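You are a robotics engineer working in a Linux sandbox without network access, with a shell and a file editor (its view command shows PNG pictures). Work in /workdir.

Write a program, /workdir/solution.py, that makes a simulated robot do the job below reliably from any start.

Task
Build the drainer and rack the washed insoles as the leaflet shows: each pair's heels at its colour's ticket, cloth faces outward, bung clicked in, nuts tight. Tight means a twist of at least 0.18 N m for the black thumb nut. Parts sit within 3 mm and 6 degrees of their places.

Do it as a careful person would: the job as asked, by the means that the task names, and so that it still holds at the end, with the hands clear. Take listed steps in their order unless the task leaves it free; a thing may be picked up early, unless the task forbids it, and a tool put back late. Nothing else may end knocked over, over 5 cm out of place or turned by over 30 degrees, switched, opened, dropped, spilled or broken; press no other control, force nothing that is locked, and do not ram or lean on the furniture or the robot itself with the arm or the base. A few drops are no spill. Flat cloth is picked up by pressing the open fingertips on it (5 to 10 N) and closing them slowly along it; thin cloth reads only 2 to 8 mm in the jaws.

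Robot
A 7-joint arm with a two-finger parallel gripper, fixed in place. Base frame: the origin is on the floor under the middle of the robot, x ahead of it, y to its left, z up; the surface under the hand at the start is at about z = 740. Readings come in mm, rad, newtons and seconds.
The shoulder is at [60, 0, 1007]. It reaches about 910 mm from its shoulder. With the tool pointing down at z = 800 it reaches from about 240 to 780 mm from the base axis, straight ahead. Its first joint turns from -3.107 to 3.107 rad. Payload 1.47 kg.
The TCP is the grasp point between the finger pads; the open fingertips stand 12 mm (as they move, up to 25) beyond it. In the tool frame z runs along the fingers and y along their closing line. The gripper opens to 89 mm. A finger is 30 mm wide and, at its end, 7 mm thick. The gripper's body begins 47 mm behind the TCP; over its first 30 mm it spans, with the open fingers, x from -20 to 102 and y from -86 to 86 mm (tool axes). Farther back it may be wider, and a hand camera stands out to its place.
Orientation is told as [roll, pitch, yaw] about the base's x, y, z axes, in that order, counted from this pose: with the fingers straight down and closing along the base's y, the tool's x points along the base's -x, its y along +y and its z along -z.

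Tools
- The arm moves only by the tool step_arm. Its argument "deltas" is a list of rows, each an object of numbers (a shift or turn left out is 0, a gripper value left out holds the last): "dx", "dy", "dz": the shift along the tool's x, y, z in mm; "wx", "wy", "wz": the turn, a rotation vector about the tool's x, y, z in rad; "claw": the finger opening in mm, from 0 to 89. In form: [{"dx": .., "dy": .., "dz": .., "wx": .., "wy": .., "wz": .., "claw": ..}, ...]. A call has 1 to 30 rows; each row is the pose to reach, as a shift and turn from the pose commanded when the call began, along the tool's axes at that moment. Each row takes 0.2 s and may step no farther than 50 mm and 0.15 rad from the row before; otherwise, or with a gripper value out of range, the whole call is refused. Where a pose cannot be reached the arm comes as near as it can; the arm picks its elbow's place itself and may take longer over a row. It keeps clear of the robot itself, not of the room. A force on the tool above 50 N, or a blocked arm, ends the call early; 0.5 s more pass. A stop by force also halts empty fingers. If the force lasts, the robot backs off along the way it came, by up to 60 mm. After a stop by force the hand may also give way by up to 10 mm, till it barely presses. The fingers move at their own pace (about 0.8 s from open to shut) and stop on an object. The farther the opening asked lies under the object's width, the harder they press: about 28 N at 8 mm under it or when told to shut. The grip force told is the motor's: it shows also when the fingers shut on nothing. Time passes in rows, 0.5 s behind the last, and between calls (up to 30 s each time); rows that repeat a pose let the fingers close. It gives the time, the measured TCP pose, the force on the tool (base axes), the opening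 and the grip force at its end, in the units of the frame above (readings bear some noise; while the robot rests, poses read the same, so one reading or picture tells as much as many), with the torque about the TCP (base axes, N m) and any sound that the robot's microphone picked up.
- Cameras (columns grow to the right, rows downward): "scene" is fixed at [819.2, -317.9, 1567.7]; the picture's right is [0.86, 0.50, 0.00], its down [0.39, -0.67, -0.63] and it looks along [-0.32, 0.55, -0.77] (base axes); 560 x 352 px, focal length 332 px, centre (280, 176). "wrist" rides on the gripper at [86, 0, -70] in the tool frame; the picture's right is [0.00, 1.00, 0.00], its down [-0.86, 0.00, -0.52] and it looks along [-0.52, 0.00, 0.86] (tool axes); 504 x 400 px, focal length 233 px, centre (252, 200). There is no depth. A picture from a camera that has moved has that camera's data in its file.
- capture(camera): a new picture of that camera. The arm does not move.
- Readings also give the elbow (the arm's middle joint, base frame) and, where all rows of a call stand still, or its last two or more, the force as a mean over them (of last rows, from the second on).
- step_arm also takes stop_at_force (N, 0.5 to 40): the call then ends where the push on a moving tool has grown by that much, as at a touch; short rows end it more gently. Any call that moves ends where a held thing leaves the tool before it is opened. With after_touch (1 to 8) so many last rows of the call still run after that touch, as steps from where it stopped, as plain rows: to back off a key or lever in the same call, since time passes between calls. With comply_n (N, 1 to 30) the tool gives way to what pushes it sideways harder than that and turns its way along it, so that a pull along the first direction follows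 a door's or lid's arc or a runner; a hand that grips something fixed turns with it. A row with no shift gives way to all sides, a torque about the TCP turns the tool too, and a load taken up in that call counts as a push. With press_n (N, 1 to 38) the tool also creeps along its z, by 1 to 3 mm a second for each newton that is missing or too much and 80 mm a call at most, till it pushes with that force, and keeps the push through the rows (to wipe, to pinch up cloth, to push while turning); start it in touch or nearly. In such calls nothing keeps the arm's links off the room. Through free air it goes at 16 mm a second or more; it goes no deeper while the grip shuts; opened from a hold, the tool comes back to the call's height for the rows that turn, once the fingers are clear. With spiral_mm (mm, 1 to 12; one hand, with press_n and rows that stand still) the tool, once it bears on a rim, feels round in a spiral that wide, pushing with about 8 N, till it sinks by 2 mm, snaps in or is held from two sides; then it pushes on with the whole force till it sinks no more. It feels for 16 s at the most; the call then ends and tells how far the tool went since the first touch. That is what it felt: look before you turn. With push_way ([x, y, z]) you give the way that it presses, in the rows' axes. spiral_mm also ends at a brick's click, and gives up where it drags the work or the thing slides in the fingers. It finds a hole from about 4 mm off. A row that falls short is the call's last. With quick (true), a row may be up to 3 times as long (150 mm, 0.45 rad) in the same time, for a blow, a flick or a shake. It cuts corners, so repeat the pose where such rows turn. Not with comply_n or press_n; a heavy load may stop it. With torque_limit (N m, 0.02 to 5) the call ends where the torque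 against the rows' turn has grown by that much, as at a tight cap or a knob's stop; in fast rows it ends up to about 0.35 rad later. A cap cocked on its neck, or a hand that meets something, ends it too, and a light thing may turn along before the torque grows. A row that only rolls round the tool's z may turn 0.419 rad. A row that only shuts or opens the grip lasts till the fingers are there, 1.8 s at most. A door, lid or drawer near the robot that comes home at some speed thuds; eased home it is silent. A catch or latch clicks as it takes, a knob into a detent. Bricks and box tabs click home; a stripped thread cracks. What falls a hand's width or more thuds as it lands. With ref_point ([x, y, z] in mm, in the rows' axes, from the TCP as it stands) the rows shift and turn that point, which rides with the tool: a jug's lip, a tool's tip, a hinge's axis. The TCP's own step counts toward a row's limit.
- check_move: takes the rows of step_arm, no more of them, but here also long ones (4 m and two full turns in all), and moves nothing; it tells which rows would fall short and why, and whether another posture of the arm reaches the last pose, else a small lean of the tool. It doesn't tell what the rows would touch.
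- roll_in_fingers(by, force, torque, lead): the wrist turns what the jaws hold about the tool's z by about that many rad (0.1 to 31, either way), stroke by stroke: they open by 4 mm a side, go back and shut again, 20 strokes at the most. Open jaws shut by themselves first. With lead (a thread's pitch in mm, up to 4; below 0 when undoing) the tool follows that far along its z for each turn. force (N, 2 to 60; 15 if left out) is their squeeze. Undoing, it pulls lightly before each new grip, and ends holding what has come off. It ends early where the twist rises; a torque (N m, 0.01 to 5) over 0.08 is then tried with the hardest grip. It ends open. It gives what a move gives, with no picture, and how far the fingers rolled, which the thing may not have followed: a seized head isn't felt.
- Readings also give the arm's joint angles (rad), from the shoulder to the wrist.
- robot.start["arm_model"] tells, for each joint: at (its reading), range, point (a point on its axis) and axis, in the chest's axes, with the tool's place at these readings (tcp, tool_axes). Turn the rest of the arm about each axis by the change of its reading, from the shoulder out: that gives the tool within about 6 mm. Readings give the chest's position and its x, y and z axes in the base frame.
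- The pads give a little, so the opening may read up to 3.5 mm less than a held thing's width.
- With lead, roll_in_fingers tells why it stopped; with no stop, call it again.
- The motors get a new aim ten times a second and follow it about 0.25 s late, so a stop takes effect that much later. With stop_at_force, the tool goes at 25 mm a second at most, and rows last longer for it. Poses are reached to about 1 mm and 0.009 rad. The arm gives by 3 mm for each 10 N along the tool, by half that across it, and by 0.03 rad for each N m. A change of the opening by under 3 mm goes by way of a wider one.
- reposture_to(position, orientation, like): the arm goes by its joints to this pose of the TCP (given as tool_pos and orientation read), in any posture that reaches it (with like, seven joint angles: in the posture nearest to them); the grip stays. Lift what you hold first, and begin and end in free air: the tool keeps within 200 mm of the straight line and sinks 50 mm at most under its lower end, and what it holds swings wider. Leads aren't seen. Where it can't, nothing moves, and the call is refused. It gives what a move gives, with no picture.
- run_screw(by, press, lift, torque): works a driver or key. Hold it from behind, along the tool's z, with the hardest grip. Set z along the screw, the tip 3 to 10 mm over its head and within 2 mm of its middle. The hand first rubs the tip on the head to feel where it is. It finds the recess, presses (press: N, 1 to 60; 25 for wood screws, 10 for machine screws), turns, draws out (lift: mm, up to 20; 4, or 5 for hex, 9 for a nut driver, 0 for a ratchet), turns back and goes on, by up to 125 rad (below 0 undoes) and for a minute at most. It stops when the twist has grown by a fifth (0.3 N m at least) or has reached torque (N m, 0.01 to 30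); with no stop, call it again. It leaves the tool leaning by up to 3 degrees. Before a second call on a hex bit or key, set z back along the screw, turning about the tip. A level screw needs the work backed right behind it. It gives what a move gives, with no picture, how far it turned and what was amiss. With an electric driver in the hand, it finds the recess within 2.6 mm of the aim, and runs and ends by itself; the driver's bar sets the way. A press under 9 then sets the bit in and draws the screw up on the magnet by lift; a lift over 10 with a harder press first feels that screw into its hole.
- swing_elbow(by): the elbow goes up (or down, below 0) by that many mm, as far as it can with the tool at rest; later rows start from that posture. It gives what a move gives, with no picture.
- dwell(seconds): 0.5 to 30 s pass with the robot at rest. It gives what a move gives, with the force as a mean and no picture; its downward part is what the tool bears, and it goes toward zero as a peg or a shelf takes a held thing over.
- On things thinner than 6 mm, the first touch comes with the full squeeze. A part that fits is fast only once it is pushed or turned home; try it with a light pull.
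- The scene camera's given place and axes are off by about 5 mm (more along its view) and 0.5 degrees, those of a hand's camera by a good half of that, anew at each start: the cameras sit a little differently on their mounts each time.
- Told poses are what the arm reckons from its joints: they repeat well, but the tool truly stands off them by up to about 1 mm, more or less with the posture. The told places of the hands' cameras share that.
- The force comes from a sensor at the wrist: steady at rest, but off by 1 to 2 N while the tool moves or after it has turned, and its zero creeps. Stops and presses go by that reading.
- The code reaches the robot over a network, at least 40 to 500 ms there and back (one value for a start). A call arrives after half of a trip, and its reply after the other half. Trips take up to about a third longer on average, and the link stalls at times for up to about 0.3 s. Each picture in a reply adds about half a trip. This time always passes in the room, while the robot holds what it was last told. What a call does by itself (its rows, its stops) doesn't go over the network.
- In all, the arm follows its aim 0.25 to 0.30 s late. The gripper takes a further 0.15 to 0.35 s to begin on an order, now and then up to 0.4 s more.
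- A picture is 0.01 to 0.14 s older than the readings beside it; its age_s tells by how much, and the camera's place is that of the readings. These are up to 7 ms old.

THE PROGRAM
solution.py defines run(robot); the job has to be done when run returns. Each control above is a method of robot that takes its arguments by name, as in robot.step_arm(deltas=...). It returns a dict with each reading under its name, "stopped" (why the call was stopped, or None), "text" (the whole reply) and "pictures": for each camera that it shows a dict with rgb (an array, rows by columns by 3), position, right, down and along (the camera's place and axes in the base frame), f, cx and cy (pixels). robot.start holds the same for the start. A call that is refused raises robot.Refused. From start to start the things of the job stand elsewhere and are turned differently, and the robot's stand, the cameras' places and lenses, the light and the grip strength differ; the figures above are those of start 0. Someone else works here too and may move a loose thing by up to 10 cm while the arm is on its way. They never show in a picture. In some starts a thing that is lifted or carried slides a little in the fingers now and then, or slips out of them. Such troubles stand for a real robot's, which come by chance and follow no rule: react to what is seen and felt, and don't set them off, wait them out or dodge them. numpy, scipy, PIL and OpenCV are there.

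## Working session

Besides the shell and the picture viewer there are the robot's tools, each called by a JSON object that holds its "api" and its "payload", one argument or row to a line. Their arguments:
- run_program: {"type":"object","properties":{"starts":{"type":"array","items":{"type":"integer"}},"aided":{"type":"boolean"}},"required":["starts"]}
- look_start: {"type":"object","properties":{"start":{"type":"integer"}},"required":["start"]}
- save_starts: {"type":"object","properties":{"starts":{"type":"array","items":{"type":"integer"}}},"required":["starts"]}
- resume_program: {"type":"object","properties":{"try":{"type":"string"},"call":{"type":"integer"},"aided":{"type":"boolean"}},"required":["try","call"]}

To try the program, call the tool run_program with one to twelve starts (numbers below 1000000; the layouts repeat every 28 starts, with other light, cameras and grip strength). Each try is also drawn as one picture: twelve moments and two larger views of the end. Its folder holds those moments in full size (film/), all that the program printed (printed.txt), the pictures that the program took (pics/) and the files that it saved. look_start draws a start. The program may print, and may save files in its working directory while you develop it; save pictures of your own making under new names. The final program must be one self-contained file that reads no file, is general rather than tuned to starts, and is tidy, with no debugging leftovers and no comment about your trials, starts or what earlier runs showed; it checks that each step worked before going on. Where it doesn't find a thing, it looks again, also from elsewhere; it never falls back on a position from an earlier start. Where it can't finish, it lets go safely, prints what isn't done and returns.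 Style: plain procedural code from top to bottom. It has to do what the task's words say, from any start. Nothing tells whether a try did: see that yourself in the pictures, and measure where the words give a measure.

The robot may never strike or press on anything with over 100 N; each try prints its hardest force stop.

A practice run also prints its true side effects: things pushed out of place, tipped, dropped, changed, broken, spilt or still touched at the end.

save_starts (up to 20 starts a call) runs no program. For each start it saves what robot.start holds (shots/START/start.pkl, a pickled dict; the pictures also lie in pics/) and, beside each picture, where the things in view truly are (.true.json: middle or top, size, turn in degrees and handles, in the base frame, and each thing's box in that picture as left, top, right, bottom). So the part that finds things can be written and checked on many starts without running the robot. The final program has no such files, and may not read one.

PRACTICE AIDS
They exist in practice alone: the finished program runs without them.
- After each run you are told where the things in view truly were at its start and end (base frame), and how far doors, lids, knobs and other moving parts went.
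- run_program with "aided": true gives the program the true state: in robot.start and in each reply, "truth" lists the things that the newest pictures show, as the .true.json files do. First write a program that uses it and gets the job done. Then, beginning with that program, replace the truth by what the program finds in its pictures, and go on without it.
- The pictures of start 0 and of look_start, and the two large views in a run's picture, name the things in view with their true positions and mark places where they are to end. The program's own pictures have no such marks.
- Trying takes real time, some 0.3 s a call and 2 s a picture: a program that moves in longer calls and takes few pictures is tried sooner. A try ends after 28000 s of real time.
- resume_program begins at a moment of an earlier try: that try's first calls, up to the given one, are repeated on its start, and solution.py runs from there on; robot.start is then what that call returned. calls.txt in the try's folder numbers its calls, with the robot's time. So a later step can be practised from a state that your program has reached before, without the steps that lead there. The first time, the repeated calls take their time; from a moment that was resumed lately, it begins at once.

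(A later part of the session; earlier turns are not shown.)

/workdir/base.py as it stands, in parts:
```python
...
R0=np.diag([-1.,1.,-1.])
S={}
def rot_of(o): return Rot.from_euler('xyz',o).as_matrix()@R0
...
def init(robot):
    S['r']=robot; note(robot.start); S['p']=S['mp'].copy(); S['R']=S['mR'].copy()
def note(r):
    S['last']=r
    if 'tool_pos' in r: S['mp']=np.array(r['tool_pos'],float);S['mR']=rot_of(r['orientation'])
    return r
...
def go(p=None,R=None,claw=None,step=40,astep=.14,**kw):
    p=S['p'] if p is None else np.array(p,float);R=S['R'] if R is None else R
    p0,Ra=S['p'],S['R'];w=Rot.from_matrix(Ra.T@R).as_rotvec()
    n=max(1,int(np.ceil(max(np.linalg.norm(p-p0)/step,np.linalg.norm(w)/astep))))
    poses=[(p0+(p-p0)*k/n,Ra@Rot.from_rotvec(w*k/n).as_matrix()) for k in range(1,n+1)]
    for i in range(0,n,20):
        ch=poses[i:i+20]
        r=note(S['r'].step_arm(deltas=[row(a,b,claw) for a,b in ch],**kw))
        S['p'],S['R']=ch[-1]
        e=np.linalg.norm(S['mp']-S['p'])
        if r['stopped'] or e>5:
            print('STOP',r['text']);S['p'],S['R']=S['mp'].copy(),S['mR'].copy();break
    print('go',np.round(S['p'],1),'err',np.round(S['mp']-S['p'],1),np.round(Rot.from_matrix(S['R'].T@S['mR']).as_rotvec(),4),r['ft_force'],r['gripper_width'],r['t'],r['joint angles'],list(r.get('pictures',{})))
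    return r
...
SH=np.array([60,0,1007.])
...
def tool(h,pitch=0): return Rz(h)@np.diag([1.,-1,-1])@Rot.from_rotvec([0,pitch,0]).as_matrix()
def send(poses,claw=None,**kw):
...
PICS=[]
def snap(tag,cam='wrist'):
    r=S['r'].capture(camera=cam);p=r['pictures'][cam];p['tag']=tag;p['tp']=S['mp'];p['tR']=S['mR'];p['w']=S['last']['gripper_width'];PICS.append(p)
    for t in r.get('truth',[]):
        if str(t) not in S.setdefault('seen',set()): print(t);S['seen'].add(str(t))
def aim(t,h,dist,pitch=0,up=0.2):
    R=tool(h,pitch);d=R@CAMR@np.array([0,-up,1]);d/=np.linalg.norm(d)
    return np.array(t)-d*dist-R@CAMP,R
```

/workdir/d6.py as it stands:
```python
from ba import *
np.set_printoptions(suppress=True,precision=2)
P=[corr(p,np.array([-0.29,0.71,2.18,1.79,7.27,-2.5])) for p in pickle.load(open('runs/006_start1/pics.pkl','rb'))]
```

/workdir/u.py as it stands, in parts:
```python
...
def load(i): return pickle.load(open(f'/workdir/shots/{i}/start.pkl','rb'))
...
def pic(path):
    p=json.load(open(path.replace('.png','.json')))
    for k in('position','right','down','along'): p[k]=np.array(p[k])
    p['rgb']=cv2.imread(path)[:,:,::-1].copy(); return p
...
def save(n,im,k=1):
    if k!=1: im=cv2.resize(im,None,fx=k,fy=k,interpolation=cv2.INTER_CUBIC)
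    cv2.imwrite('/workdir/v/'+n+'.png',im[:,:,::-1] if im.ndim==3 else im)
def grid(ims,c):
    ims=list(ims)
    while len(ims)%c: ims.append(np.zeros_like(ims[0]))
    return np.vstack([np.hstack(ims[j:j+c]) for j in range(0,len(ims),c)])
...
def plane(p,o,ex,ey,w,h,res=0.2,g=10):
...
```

View /workdir/v/a.png

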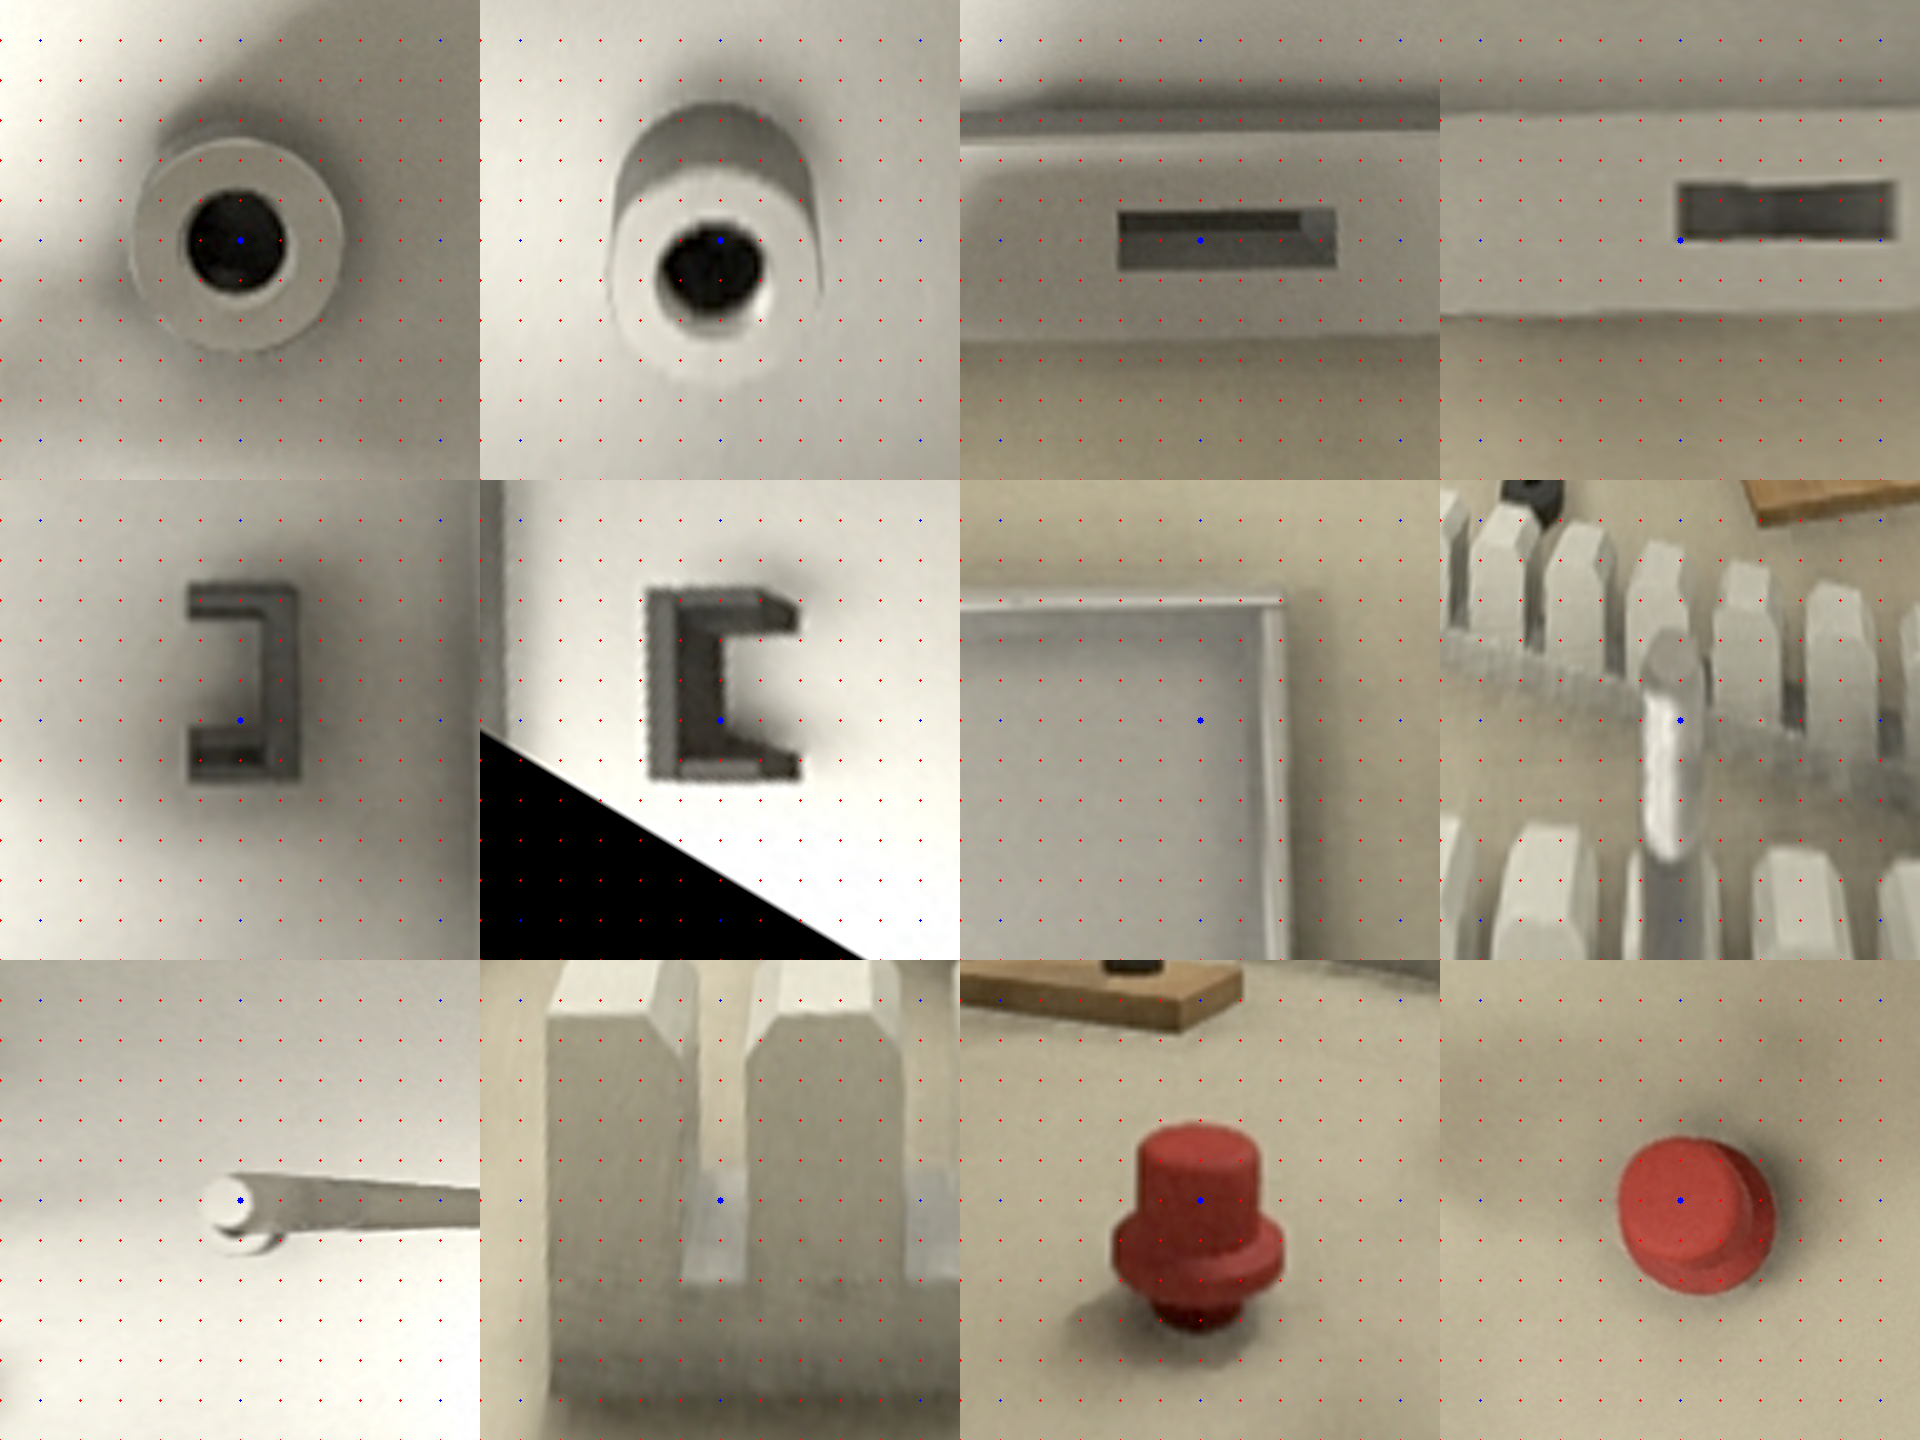

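```bash
cd /workdir; python3 - <<'E'
from d6 import *
ims=[P[i]['rgb'] for i in (42,43,44,45)]
def hand(p,tp,tR,ax): return plane(p,tp+tR@[20*(ax==0),0,-80],tR[:,ax],-tR[:,2],302.4,240,.6,20)
ims+=[hand(P[46],P[46]['tp'],P[46]['tR'],0),hand(P[48],P[48]['tp'],P[48]['tR'],0)]
from base import rot_of
for i,ax in ((14,0),(3,1)):
    s=load(i);ims.append(hand(s['pictures']['scene'],np.array(s['tool_pos']),rot_of(s['orientation']),ax))
save('a',grid([cv2.resize(i,(504,400)) for i in ims],4))
ims=[]
for i in range(28):
    s=load(i);t=json.load(open(f'shots/{i}/pics/000_scene.true.json'))['things'][0]
    a=np.radians(45 if t['centre'][1]>200 else 0);f=np.array([np.cos(a),np.sin(a),0]);r=np.array([f[1],-f[0],0])
    im=plane(s['pictures']['scene'],f*570+r*70+[0,0,745],r,f,1300,760,2.6,0)
    for rad in (720,): cv2.circle(im,(int((np.array([60,0,0])@r-70+650)/2.6),int((380+570-60*f[0])/2.6)),int(rad/2.6),(255,0,0),1)
    cv2.putText(im,str(i),(5,20),0,0.7,(255,0,0),2);ims.append(im)
save('b',grid(ims,4))
E
```

```text
(no output)
```

View /workdir/v/a.png

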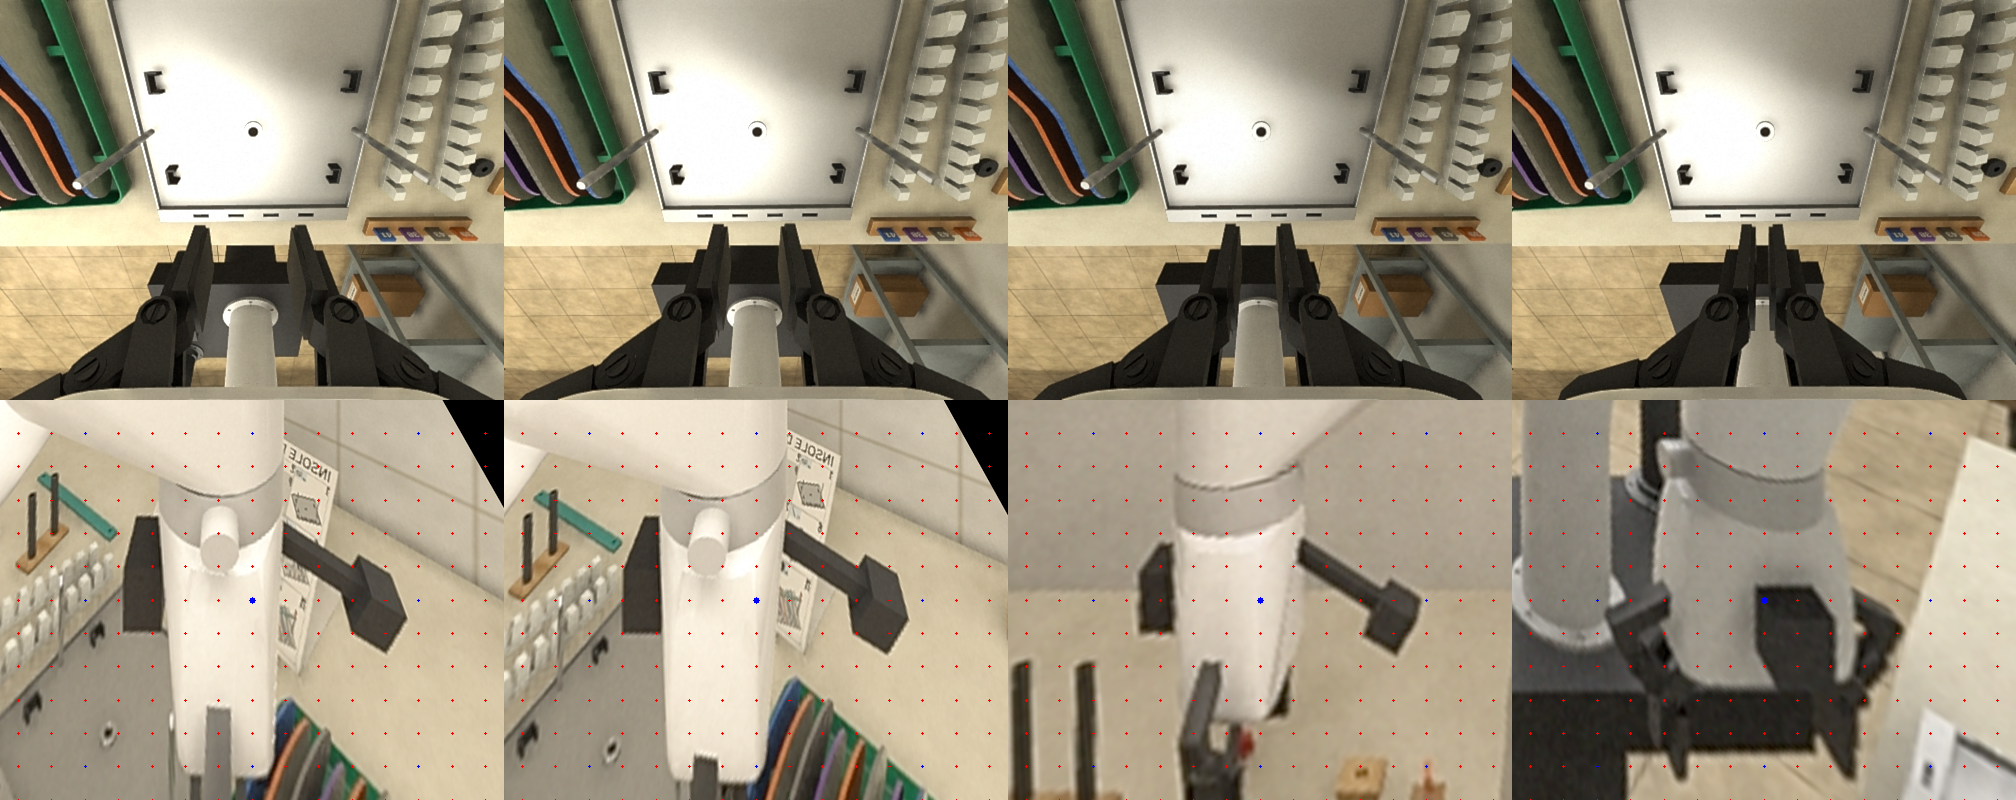

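View /workdir/v/b.png

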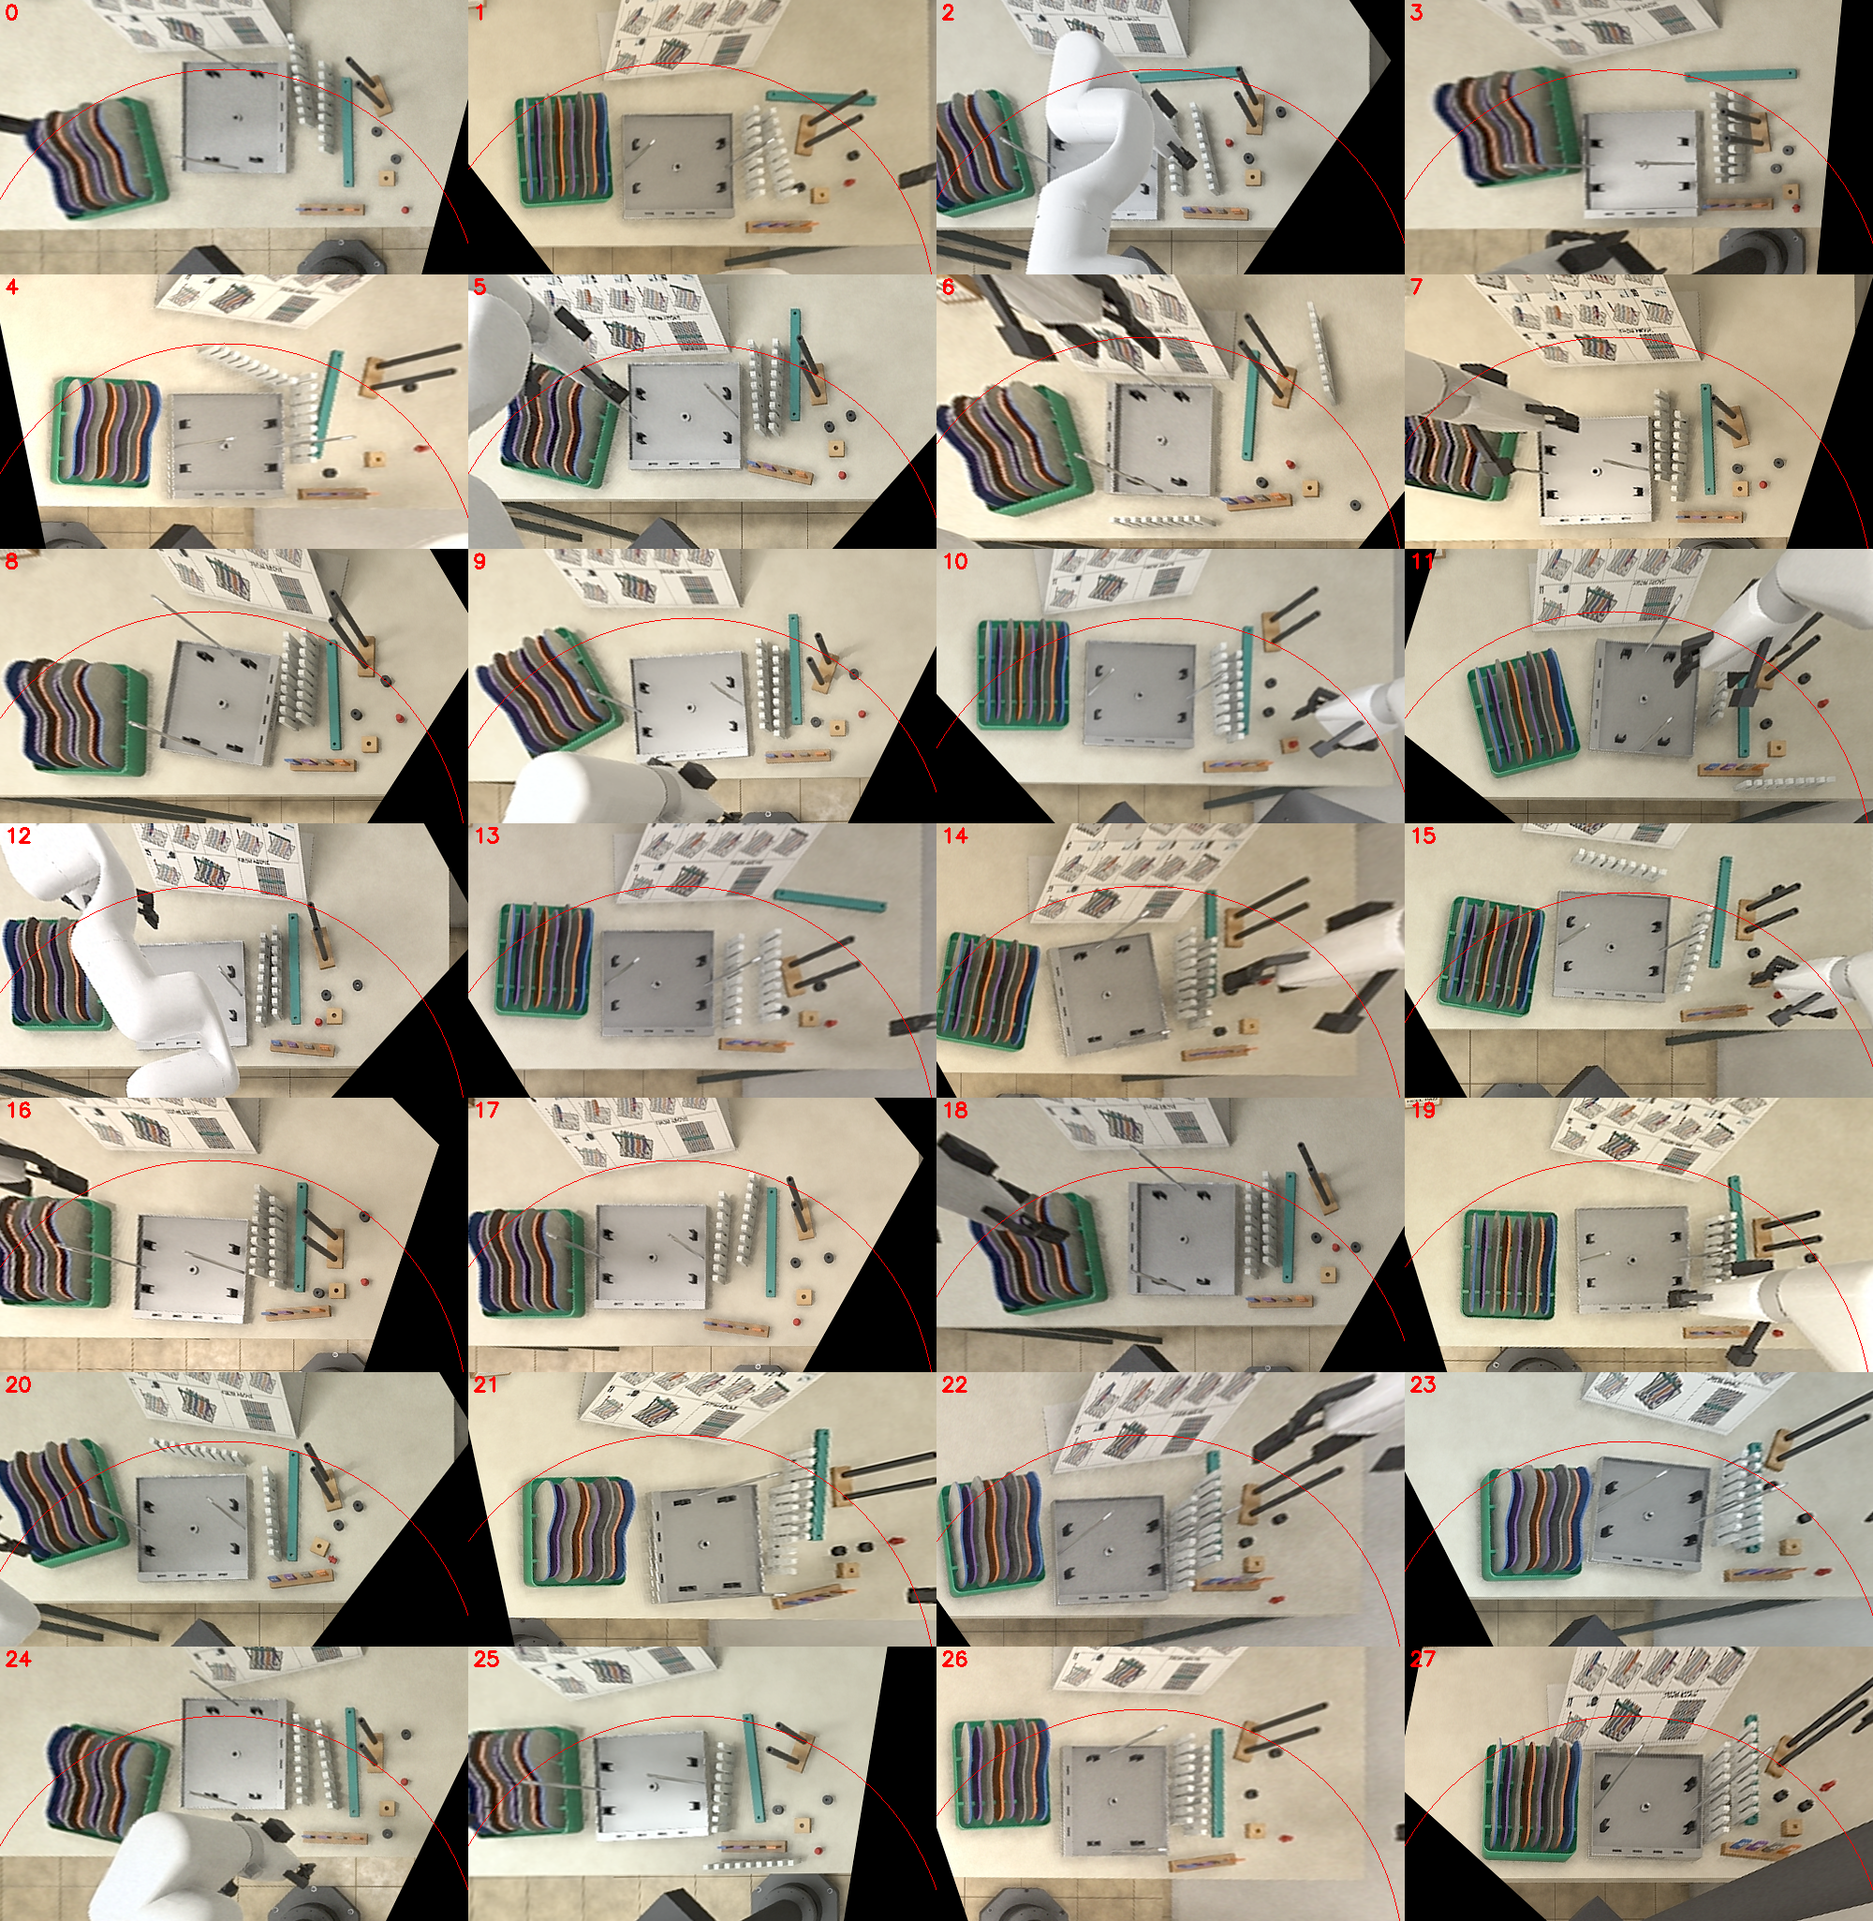

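```bash
cd /workdir; python3 - <<'E'
from u import *
import glob
fs=sorted(glob.glob('runs/005_start1/pics/*wrist.png'))[1:]
P=[pic(f) for f in fs]
C={8:[(147.5,167.5),(271.5,166),(268.5,257),(167.5,259.5)],9:[(171.5,167),(295.5,166),(287.5,257),(186.5,259)],10:[(210.5,173.5),(325,172),(313,257),(218,259)],11:[(215.5,176),(327.5,175),(315,257),(223,259.5)],7:[(173,256.5),(275,255.5),(273,319),(186,321)]}
k=3;m=20
D=np.float32([[0,0],[304,0],[304,288],[0,288]])*k+m*k
ims=[]
for i,c in C.items():
    H=cv2.getPerspectiveTransform(D,np.float32(c)-.5)
    im=cv2.warpPerspective(P[i]['rgb'],H,((304+2*m)*k,(288+2*m)*k),flags=cv2.INTER_LANCZOS4|cv2.WARP_INVERSE_MAP).astype(np.float32)
    if ims:
        _,W=cv2.findTransformECC(ims[0].mean(2),im.mean(2),np.eye(3,dtype=np.float32),cv2.MOTION_HOMOGRAPHY,(3,100,1e-6))
        im=cv2.warpPerspective(P[i]['rgb'],H@W,im.shape[1::-1],flags=cv2.INTER_LANCZOS4|cv2.WARP_INVERSE_MAP).astype(np.float32)
    ims.append(im)
A=np.mean(ims[:4],0);np.save('top.npy',A)
B=A+1.2*(A-cv2.GaussianBlur(A,(0,0),5))
save('a',np.clip(B*1.3,0,255).astype(np.uint8))
E
```

```text
(no output)
```

View /workdir/v/a.png

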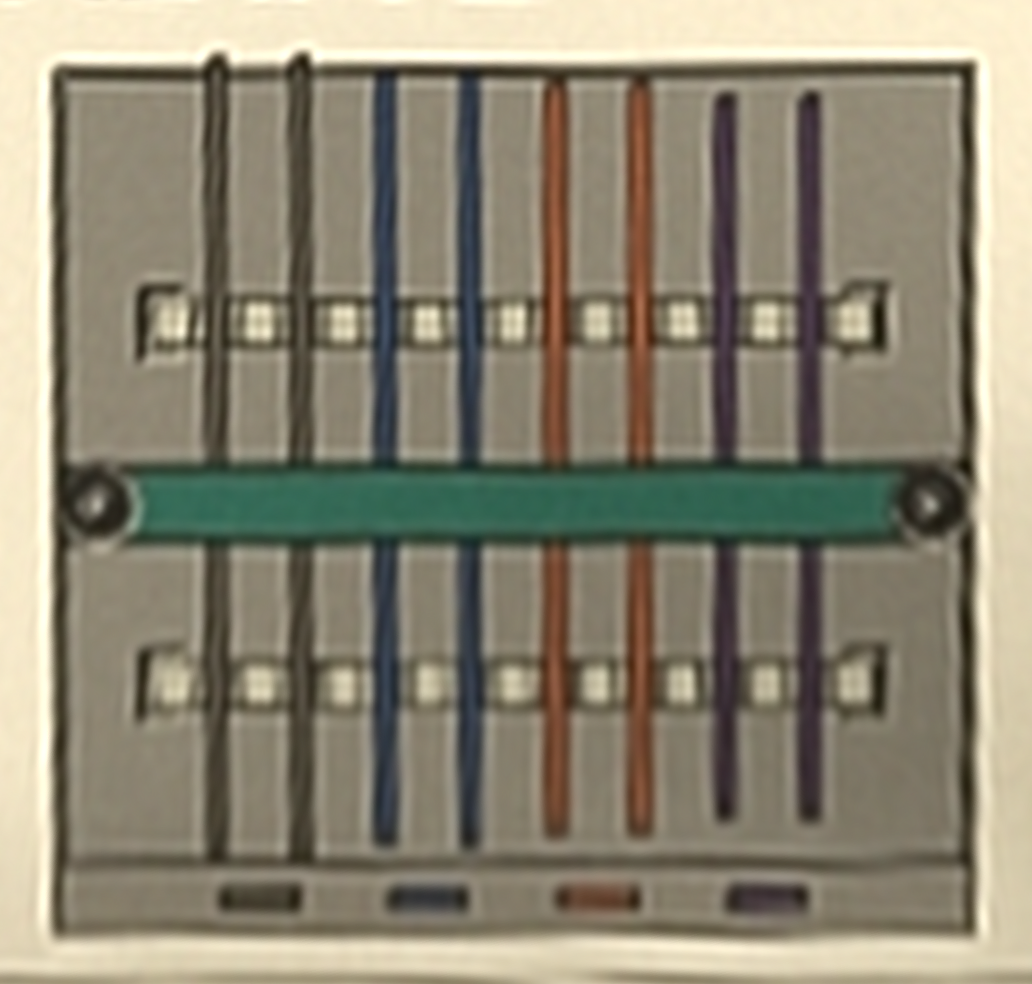

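```bash
cd /workdir; cat >> base.py <<'E'
def ik(p,R):
    z=R[:,2];F=p-246.8*z-SH;a5=F/np.linalg.norm(F)
    for _ in range(12):
        u=a5-z*(a5@z);u/=np.linalg.norm(u);W=F-76*u;d=np.linalg.norm(W)
        q1=np.arctan2(W[1],W[0])
        bend=np.arccos(np.clip((d*d-297.7**2-351.2**2)/(2*297.7*351.2),-1,1))
        up=np.arctan2(np.hypot(W[0],W[1]),W[2])-np.arctan2(351.2*np.sin(bend),297.7+351.2*np.cos(bend))
        fore=up+bend+.2225
        a5=np.array([np.sin(fore)*np.cos(q1),np.sin(fore)*np.sin(q1),np.cos(fore)])
    a4=np.array([-np.sin(q1),np.cos(q1),0]);a6=np.cross(u,z)
    return [q1,up-.1773,0,fore-up+.1773,np.arctan2(np.cross(a4,a6)@a5,a4@a6),np.arccos(a5@z),np.arctan2(np.cross(u,R[:,0])@z,u@R[:,0])],d
def rp(p,R):
    p=np.array(p,float);q,d=ik(p,R)
    try: r=note(S['r'].reposture_to(position=[float(x) for x in p],orientation=[float(x) for x in Rot.from_matrix(R@R0).as_euler('xyz')],like=[float(x) for x in q]))
    except S['r'].Refused as e: print('REFUSED',p,np.round(q,2),d,e);return
    S['p'],S['R']=p,R
    print('rp',np.round(p,1),'err',np.round(S['mp']-S['p'],1),np.round(Rot.from_matrix(S['R'].T@S['mR']).as_rotvec(),4),r['t'],round(d),np.round(np.array(r['joint angles'])-q,2),r['stopped'])
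    return r
E
python3 - <<'E'
from u import *
from base import *
np.set_printoptions(suppress=True,precision=3)
for i in (0,1):
    s=load(i);m=s['arm_model'];pt=np.array(m['point']+[m['tcp']]);ax=np.array(m['axis']+m['tool_axes'])
    for j in range(7):
        r=Rot.from_rotvec(-ax[j]*m['at'][j]);pt[j+1:]=r.apply(pt[j+1:]-pt[j])+pt[j];ax[j+1:]=r.apply(ax[j+1:])
    if i==0:print(pt,ax)
    print(np.array(ik(np.array(s['tool_pos']),rot_of(s['orientation']))[0]),s['joint angles'])
for i in range(36): s=load(i);print(i,s['tool_pos'],s['orientation'],s['joint angles'],s['gripper_width'])
E
```

```text
[[ 60.      0.      0.   ]
 [ 60.      0.      0.   ]
 [ 59.966  -0.021 293.047]
 [112.491  -0.028 293.051]
 [ 35.022  -0.013 635.605]
 [ 35.022  -0.013 635.605]
 [-40.922  -0.025 732.582]
 [-40.972  -0.077 882.382]] [[ 0.  0.  1.]
 [ 0.  1.  0.]
 [-0.  0.  1.]
 [-0.  1.  0.]
 [-0. -0.  1.]
 [ 0.  1. -0.]
 [-0.  0.  1.]
 [-1.  0. -0.]
 [-0. -1.  0.]
 [-0.  0.  1.]]
[ 0.871  0.054  0.     1.627 -0.001  1.462 -2.271] [0.866, 0.056, 0.005, 1.627, -0.002, 1.461, -2.271]
[-0.894 -0.098  0.     1.99   0.002  1.248  2.249] [-0.867, -0.098, -0.024, 1.99, -0.002, 1.248, 2.251]
0 [377.8, 376.9, 1089.0] [-0.002, 0.0, 0.0] [0.866, 0.056, 0.005, 1.627, -0.002, 1.461, -2.271] 88.7
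1 [341.9, -350.1, 1022.3] [0.0, -0.002, -0.002] [-0.867, -0.098, -0.024, 1.99, -0.002, 1.248, 2.251] 88.8
2 [442.9, 134.3, 1015.4] [0.0, 0.0, 0.002] [1.641, -0.597, -1.052, 2.124, -0.52, 1.37, -2.356] 88.8
3 [462.9, 0.3, 1007.8] [0.0, 0.0, 0.004] [1.496, 1.07, -2.053, 2.098, 0.897, 1.681, 2.374] 88.8
4 [459.6, -57.5, 1031.3] [0.0, 0.0, 0.002] [-1.669, -0.855, 1.077, 2.061, 0.726, 1.578, 2.361] 88.8
5 [372.7, 274.6, 1069.6] [0.0, 0.0, 0.0] [0.695, -0.215, 0.024, 1.974, 0.005, 1.381, -2.426] 88.7
6 [427.7, -320.3, 1051.9] [0.0, 0.002, 0.0] [-0.663, 0.028, -0.054, 1.765, 0.0, 1.349, 2.424] 88.8
7 [454.2, -91.3, 1040.2] [-0.002, 0.0, 0.002] [-1.698, -0.777, 1.065, 2.046, 0.658, 1.545, 2.332] 88.8
8 [391.0, 23.5, 1072.8] [0.0, 0.0, 0.0] [1.288, -0.853, -0.778, 2.164, -0.559, 1.648, -2.477] 88.8
9 [377.1, -29.3, 1080.1] [0.0, 0.0, -0.002] [1.255, -0.99, -0.771, 2.159, -0.637, 1.766, -2.519] 88.9
10 [453.7, 92.4, 1008.0] [0.002, 0.0, 0.0] [1.644, -0.728, -1.098, 2.133, -0.641, 1.428, -2.361] 88.8
11 [381.8, -43.2, 1059.2] [0.002, 0.0, 0.0] [1.201, -0.99, -0.81, 2.206, -0.656, 1.707, -2.571] 88.8
12 [472.4, 15.2, 1072.9] [0.0, 0.0, -0.002] [1.482, -0.658, -1.056, 1.937, -0.56, 1.569, -2.608] 88.8
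13 [307.6, -278.6, 1018.5] [0.002, 0.0, 0.0] [-0.838, -0.354, -0.005, 2.248, -0.002, 1.25, 2.299] 89.0
14 [394.3, 91.4, 1071.7] [0.002, 0.002, 0.0] [1.22, -0.635, -0.688, 2.152, -0.386, 1.511, -2.484] 88.8
15 [440.9, 139.8, 988.7] [0.0, 0.0, 0.0] [1.663, -0.595, -1.096, 2.185, -0.543, 1.3, -2.332] 88.9
16 [512.9, -8.4, 1044.3] [-0.002, 0.0, 0.0] [1.574, -0.574, -1.265, 1.885, -0.552, 1.468, -2.716] 88.8
17 [411.4, 240.5, 1087.9] [0.001, -0.001, 0.0] [0.726, -0.18, -0.113, 1.887, -0.021, 1.433, -2.524] 88.9
18 [382.0, 261.7, 1057.0] [0.0, 0.0, 0.0] [0.745, -0.22, -0.056, 2.014, -0.012, 1.346, -2.449] 88.8
19 [391.4, 12.9, 1082.5] [0.0, 0.0, 0.0] [0.979, -0.682, -0.648, 2.155, -0.389, 1.56, -2.69] 88.9
20 [69.3, 485.7, 982.2] [0.0, 0.0, 0.0] [1.548, 0.044, 0.003, 1.946, 0.0, 1.152, -1.588] 88.8
21 [332.8, -253.2, 998.0] [0.0, 0.0, 0.0] [-0.775, -0.347, 0.024, 2.299, 0.009, 1.19, 2.386] 88.7
22 [422.7, 94.2, 1054.8] [0.0, 0.0, -0.002] [1.525, -0.723, -0.915, 2.107, -0.552, 1.534, -2.365] 88.8
23 [476.4, 41.5, 1004.5] [0.0, 0.0, 0.0] [1.539, -0.661, -1.152, 2.1, -0.609, 1.388, -2.532] 88.8
24 [530.5, 1.5, 1027.6] [-0.002, 0.0, 0.003] [1.707, -0.607, -1.367, 1.861, -0.6, 1.445, -2.677] 88.8
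25 [265.5, 445.0, 1056.3] [0.0, 0.0, 0.0] [1.079, 0.037, 0.061, 1.742, -0.002, 1.363, -2.002] 88.8
26 [421.3, -261.6, 1041.6] [0.0, 0.002, 0.004] [-0.668, -0.112, 0.04, 1.95, 0.003, 1.304, 2.508] 88.7
27 [472.9, 88.0, 1016.9] [0.0, 0.0, 0.0] [1.628, -0.607, -1.141, 2.063, -0.555, 1.391, -2.464] 88.8
28 [260.1, 301.7, 1032.8] [0.0, 0.0, 0.0] [0.986, -0.396, -0.002, 2.241, 0.0, 1.297, -2.157] 88.9
29 [337.5, -401.0, 1031.2] [0.0, 0.0, -0.001] [-0.948, 0.028, -0.017, 1.822, 0.0, 1.29, 2.176] 88.8
30 [453.9, 90.9, 984.9] [0.0, 0.0, 0.0] [1.625, -0.707, -1.131, 2.187, -0.646, 1.354, -2.372] 88.8
31 [244.7, 444.2, 1001.1] [0.0, 0.0, 0.0] [1.127, 0.017, 0.049, 1.922, -0.002, 1.203, -1.965] 88.7
32 [393.9, 336.7, 1068.4] [0.0, 0.0, 0.0] [0.789, -0.017, 0.0, 1.77, 0.0, 1.389, -2.353] 88.8
33 [380.2, 373.8, 1059.3] [0.0, 0.002, 0.0] [0.843, 0.045, 0.019, 1.724, 0.0, 1.375, -2.279] 88.8
34 [460.1, 45.5, 981.7] [0.002, 0.004, -0.002] [1.552, -0.768, -1.143, 2.19, -0.695, 1.389, -2.442] 88.7
35 [322.5, -279.9, 1079.8] [0.0, 0.0, 0.0] [-0.829, -0.321, 0.01, 2.044, 0.003, 1.419, 2.321] 88.8
```

```bash
cd /workdir; cat > ex1.py <<'E'
def run(robot):
    init(robot)
    for a in (-.7,-.1,.5,1.1):
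        rp([60+470*np.cos(a),470*np.sin(a),1130],tool(a,.25));snap('survey')
    for h in (-1.5,0.07,1.64,3.2):
        rp(*aim([521,315,790],h,260));snap('crate')
    rp(*aim([515,413,790],1.64,200,-.6,0));snap('crate')
    rp([500,300,1000],tool(0));rp([520,200,1000],tool(-1.5))
    rp(*aim([530,240,820],-1.5,260,-.5,0));snap('crate')
    rp([520,0,1000],tool(-1.5))
    for h in (-2.2,-.7,.8):
        rp(*aim([575,-368,885],h,140));snap('post')
    for h in (1.5,0,-1.6):
        rp([610,-370,935],tool(h));snap('handle')
    rp([560,-520,930],tool(-.6,.2));rp([600,-530,800],tool(-.2,.2));snap('handle')
    for h in (-.2,-1.4):
        rp(*aim([519,-498,750],h,120));snap('nut')
    rp([470,-430,950],tool(-1.4))
    rp([380,-540,900],tool(-1.))
    for w in (89,40,20,6):
        rp([380,-540,780],tool(-1.));send([(S['p'],S['R'])],w)
        r=go(S['p']-[0,0,40],step=2,stop_at_force=4)
        r=robot.dwell(seconds=.5);print(r['text'])
        go(S['p']+[0,0,30])
    rp([380,-540,960],tool(-1.))
    for p in ([560,0],[352,-4],[483,-4]):
        rp(p+[960],tool(0));rp(p+[800],tool(0))
        r=go(S['p']-[0,0,40],step=2,stop_at_force=4)
        go(S['p']+[0,0,180])
    pickle.dump(PICS,open('pics.pkl','wb'))
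E
cat base.py ex1.py > solution.py
```

```text
(no output)
```

{"api": "run_program", "payload": {
  "starts": [1]
}}

```text
start 1: the program ran to its end; ended at 119 s after 77 calls; force stops 0; side effects: none; picture: runs/007_start1/film.png
truly, at the start (base frame, mm): drainer pan middle [483.0, -4.0, 824.0], turned -90.0 degrees; slotted comb middle [512.0, -204.0, 764.0], turned 4.0 degrees; slotted comb middle [509.0, -270.0, 764.0], turned 14.0 degrees; washed grey insole middle [524.0, 273.0, 792.0], turned -86.0 degrees; washed grey insole middle [518.0, 357.0, 792.0], turned -86.0 degrees; grey ticket middle [316.0, -311.0, 764.0], turned -90.0 degrees; washed blue insole middle [527.0, 217.0, 791.0], turned -86.0 degrees; washed blue insole middle [515.0, 413.0, 791.0], turned -86.0 degrees; blue ticket middle [316.0, -223.0, 764.0], turned -90.0 degrees; washed orange insole middle [520.0, 329.0, 789.0], turned -86.0 degrees; washed orange insole middle [525.0, 245.0, 789.0], turned -86.0 degrees; orange ticket middle [317.0, -355.0, 764.0], turned -90.0 degrees; washed purple insole middle [516.0, 385.0, 788.0], turned -86.0 degrees; washed purple insole middle [522.0, 301.0, 788.0], turned -86.0 degrees; purple ticket middle [316.0, -267.0, 764.0], turned -90.0 degrees; carrying handle middle [676.0, -412.0, 746.0], turned -93.0 degrees
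truly, at the end (base frame, mm): drainer pan middle [483.0, -4.0, 824.0], turned -90.0 degrees; slotted comb middle [512.0, -204.0, 764.0], turned 4.0 degrees; slotted comb middle [509.0, -270.0, 764.0], turned 14.0 degrees; washed grey insole middle [524.0, 273.0, 792.0], turned -86.0 degrees; washed grey insole middle [518.0, 357.0, 792.0], turned -86.0 degrees; grey ticket middle [316.0, -311.0, 764.0], turned -90.0 degrees; washed blue insole middle [527.0, 217.0, 791.0], turned -86.0 degrees; washed blue insole middle [515.0, 413.0, 791.0], turned -86.0 degrees; blue ticket middle [316.0, -223.0, 764.0], turned -90.0 degrees; washed orange insole middle [520.0, 329.0, 789.0], turned -86.0 degrees; washed orange insole middle [525.0, 245.0, 789.0], turned -86.0 degrees; orange ticket middle [317.0, -355.0, 764.0], turned -90.0 degrees; washed purple insole middle [516.0, 385.0, 788.0], turned -86.0 degrees; washed purple insole middle [522.0, 301.0, 788.0], turned -86.0 degrees; purple ticket middle [316.0, -267.0, 764.0], turned -90.0 degrees; handle post middle [543.0, -365.0, 817.0], turned -100.0 degrees
ar along as the tool got
go [559.7  -0.  773.8] err [0. 0. 0.] [0. 0. 0.] [-0.5, -0.1, 0.4] 6.0 102.1 [-0.024, 0.405, 0.024, 2.122, -0.016, 0.618, 0.014] []
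go [559.7   0.  953.8] err [-0.8  0.  -1. ] [0. 0. 0.] [-0.2, 0.1, -0.7] 6.0 103.8 [-0.026, 0.112, 0.028, 1.948, -0.003, 1.086, 0.003] []
rp [352.  -4. 960.] err [-0.3  0.4 -0.1] [ 0.      0.005  -0.0004] 105.7 294 [-0.01 -0.    0.01  0.    0.01 -0.   -0.01] None
rp [352.  -4. 800.] err [-0.3  0.3 -0.6] [ 0.     -0.002   0.0016] 107.3 220 [-0.01  0.    0.02 -0.    0.01 -0.   -0.  ] None
STOP t: 109.6
tool_pos: [352.3, -3.8, 787.5]
orientation: [0.0, 0.0, 3.14]
ft_force: [0.2, -0.1, -0.4]
wrist_torque: [0.0, 0.02, 0.0]
gripper_width: 6.0
grasp_force: 0.1
joint angles: [-0.026, -0.202, 0.014, 2.875, 0.005, 0.469, -0.016]
elbow: [52.0, 1.1, 1305.0]
joints allow a turn about the tool's z of: [3.84, -3.84]
chest position: [-0.0, -0.1, 1006.9]
chest axes: [[1.0, 0.0, 0.0], [0.0, 1.0, 0.0], [0.0, 0.0, 1.0]]
stopped in row 9: the force on the tool changed by as much as was asked; the commanded pose now lies on the row's line, as far along as the tool got
go [352.3  -3.8 787.5] err [0. 0. 0.] [0. 0. 0.] [0.2, -0.1, -0.4] 6.0 109.6 [-0.026, -0.202, 0.014, 2.875, 0.005, 0.469, -0.016] []
go [352.3  -3.8 967.5] err [-0.4 -0.1 -0.9] [0. 0. 0.] [-0.2, -0.1, -0.3] 6.0 111.5 [-0.024, -0.63, 0.009, 2.599, 0.007, 1.173, -0.017] []
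rp [483.  -4. 960.] err [0.6 0.2 0.3] [-0.     -0.002  -0.0004] 112.9 400 [-0.01  0.    0.02 -0.01  0.    0.   -0.  ] None
rp [483.  -4. 800.] err [-0.3  0.   0. ] [ 0.     -0.002   0.0016] 114.3 349 [-0.01  0.    0.01 -0.   -0.    0.    0.  ] None
STOP t: 117.3
tool_pos: [483.2, -3.8, 781.3]
orientation: [0.0, 0.0, 3.14]
ft_force: [-0.2, -0.1, 0.8]
wrist_torque: [-0.01, -0.01, 0.0]
gripper_width: 6.0
grasp_force: 0.0
joint angles: [-0.023, 0.192, 0.014, 2.419, -0.005, 0.531, -0.003]
elbow: [166.9, -1.9, 1284.9]
joints allow a turn about the tool's z of: [3.84, -3.142]
chest position: [-0.0, -0.1, 1006.9]
chest axes: [[1.0, 0.0, 0.0], [0.0, 1.0, 0.0], [0.0, 0.0, 1.0]]
stopped in row 12: the force on the tool changed by as much as was asked; the commanded pose now lies on the row's line, as far along as the tool got
go [483.2  -3.8 781.3] err [0. 0. 0.] [0. 0. 0.] [-0.2, -0.1, 0.8] 6.0 117.3 [-0.023, 0.192, 0.014, 2.419, -0.005, 0.531, -0.003] []
go [483.2  -3.8 961.3] err [-1.1 -0.4  0. ] [ 0.     0.002 -0.002] [-0.1, -0.2, -0.4] 6.0 119.0 [-0.023, -0.15, 0.012, 2.222, 0.002, 1.068, -0.01] []
```

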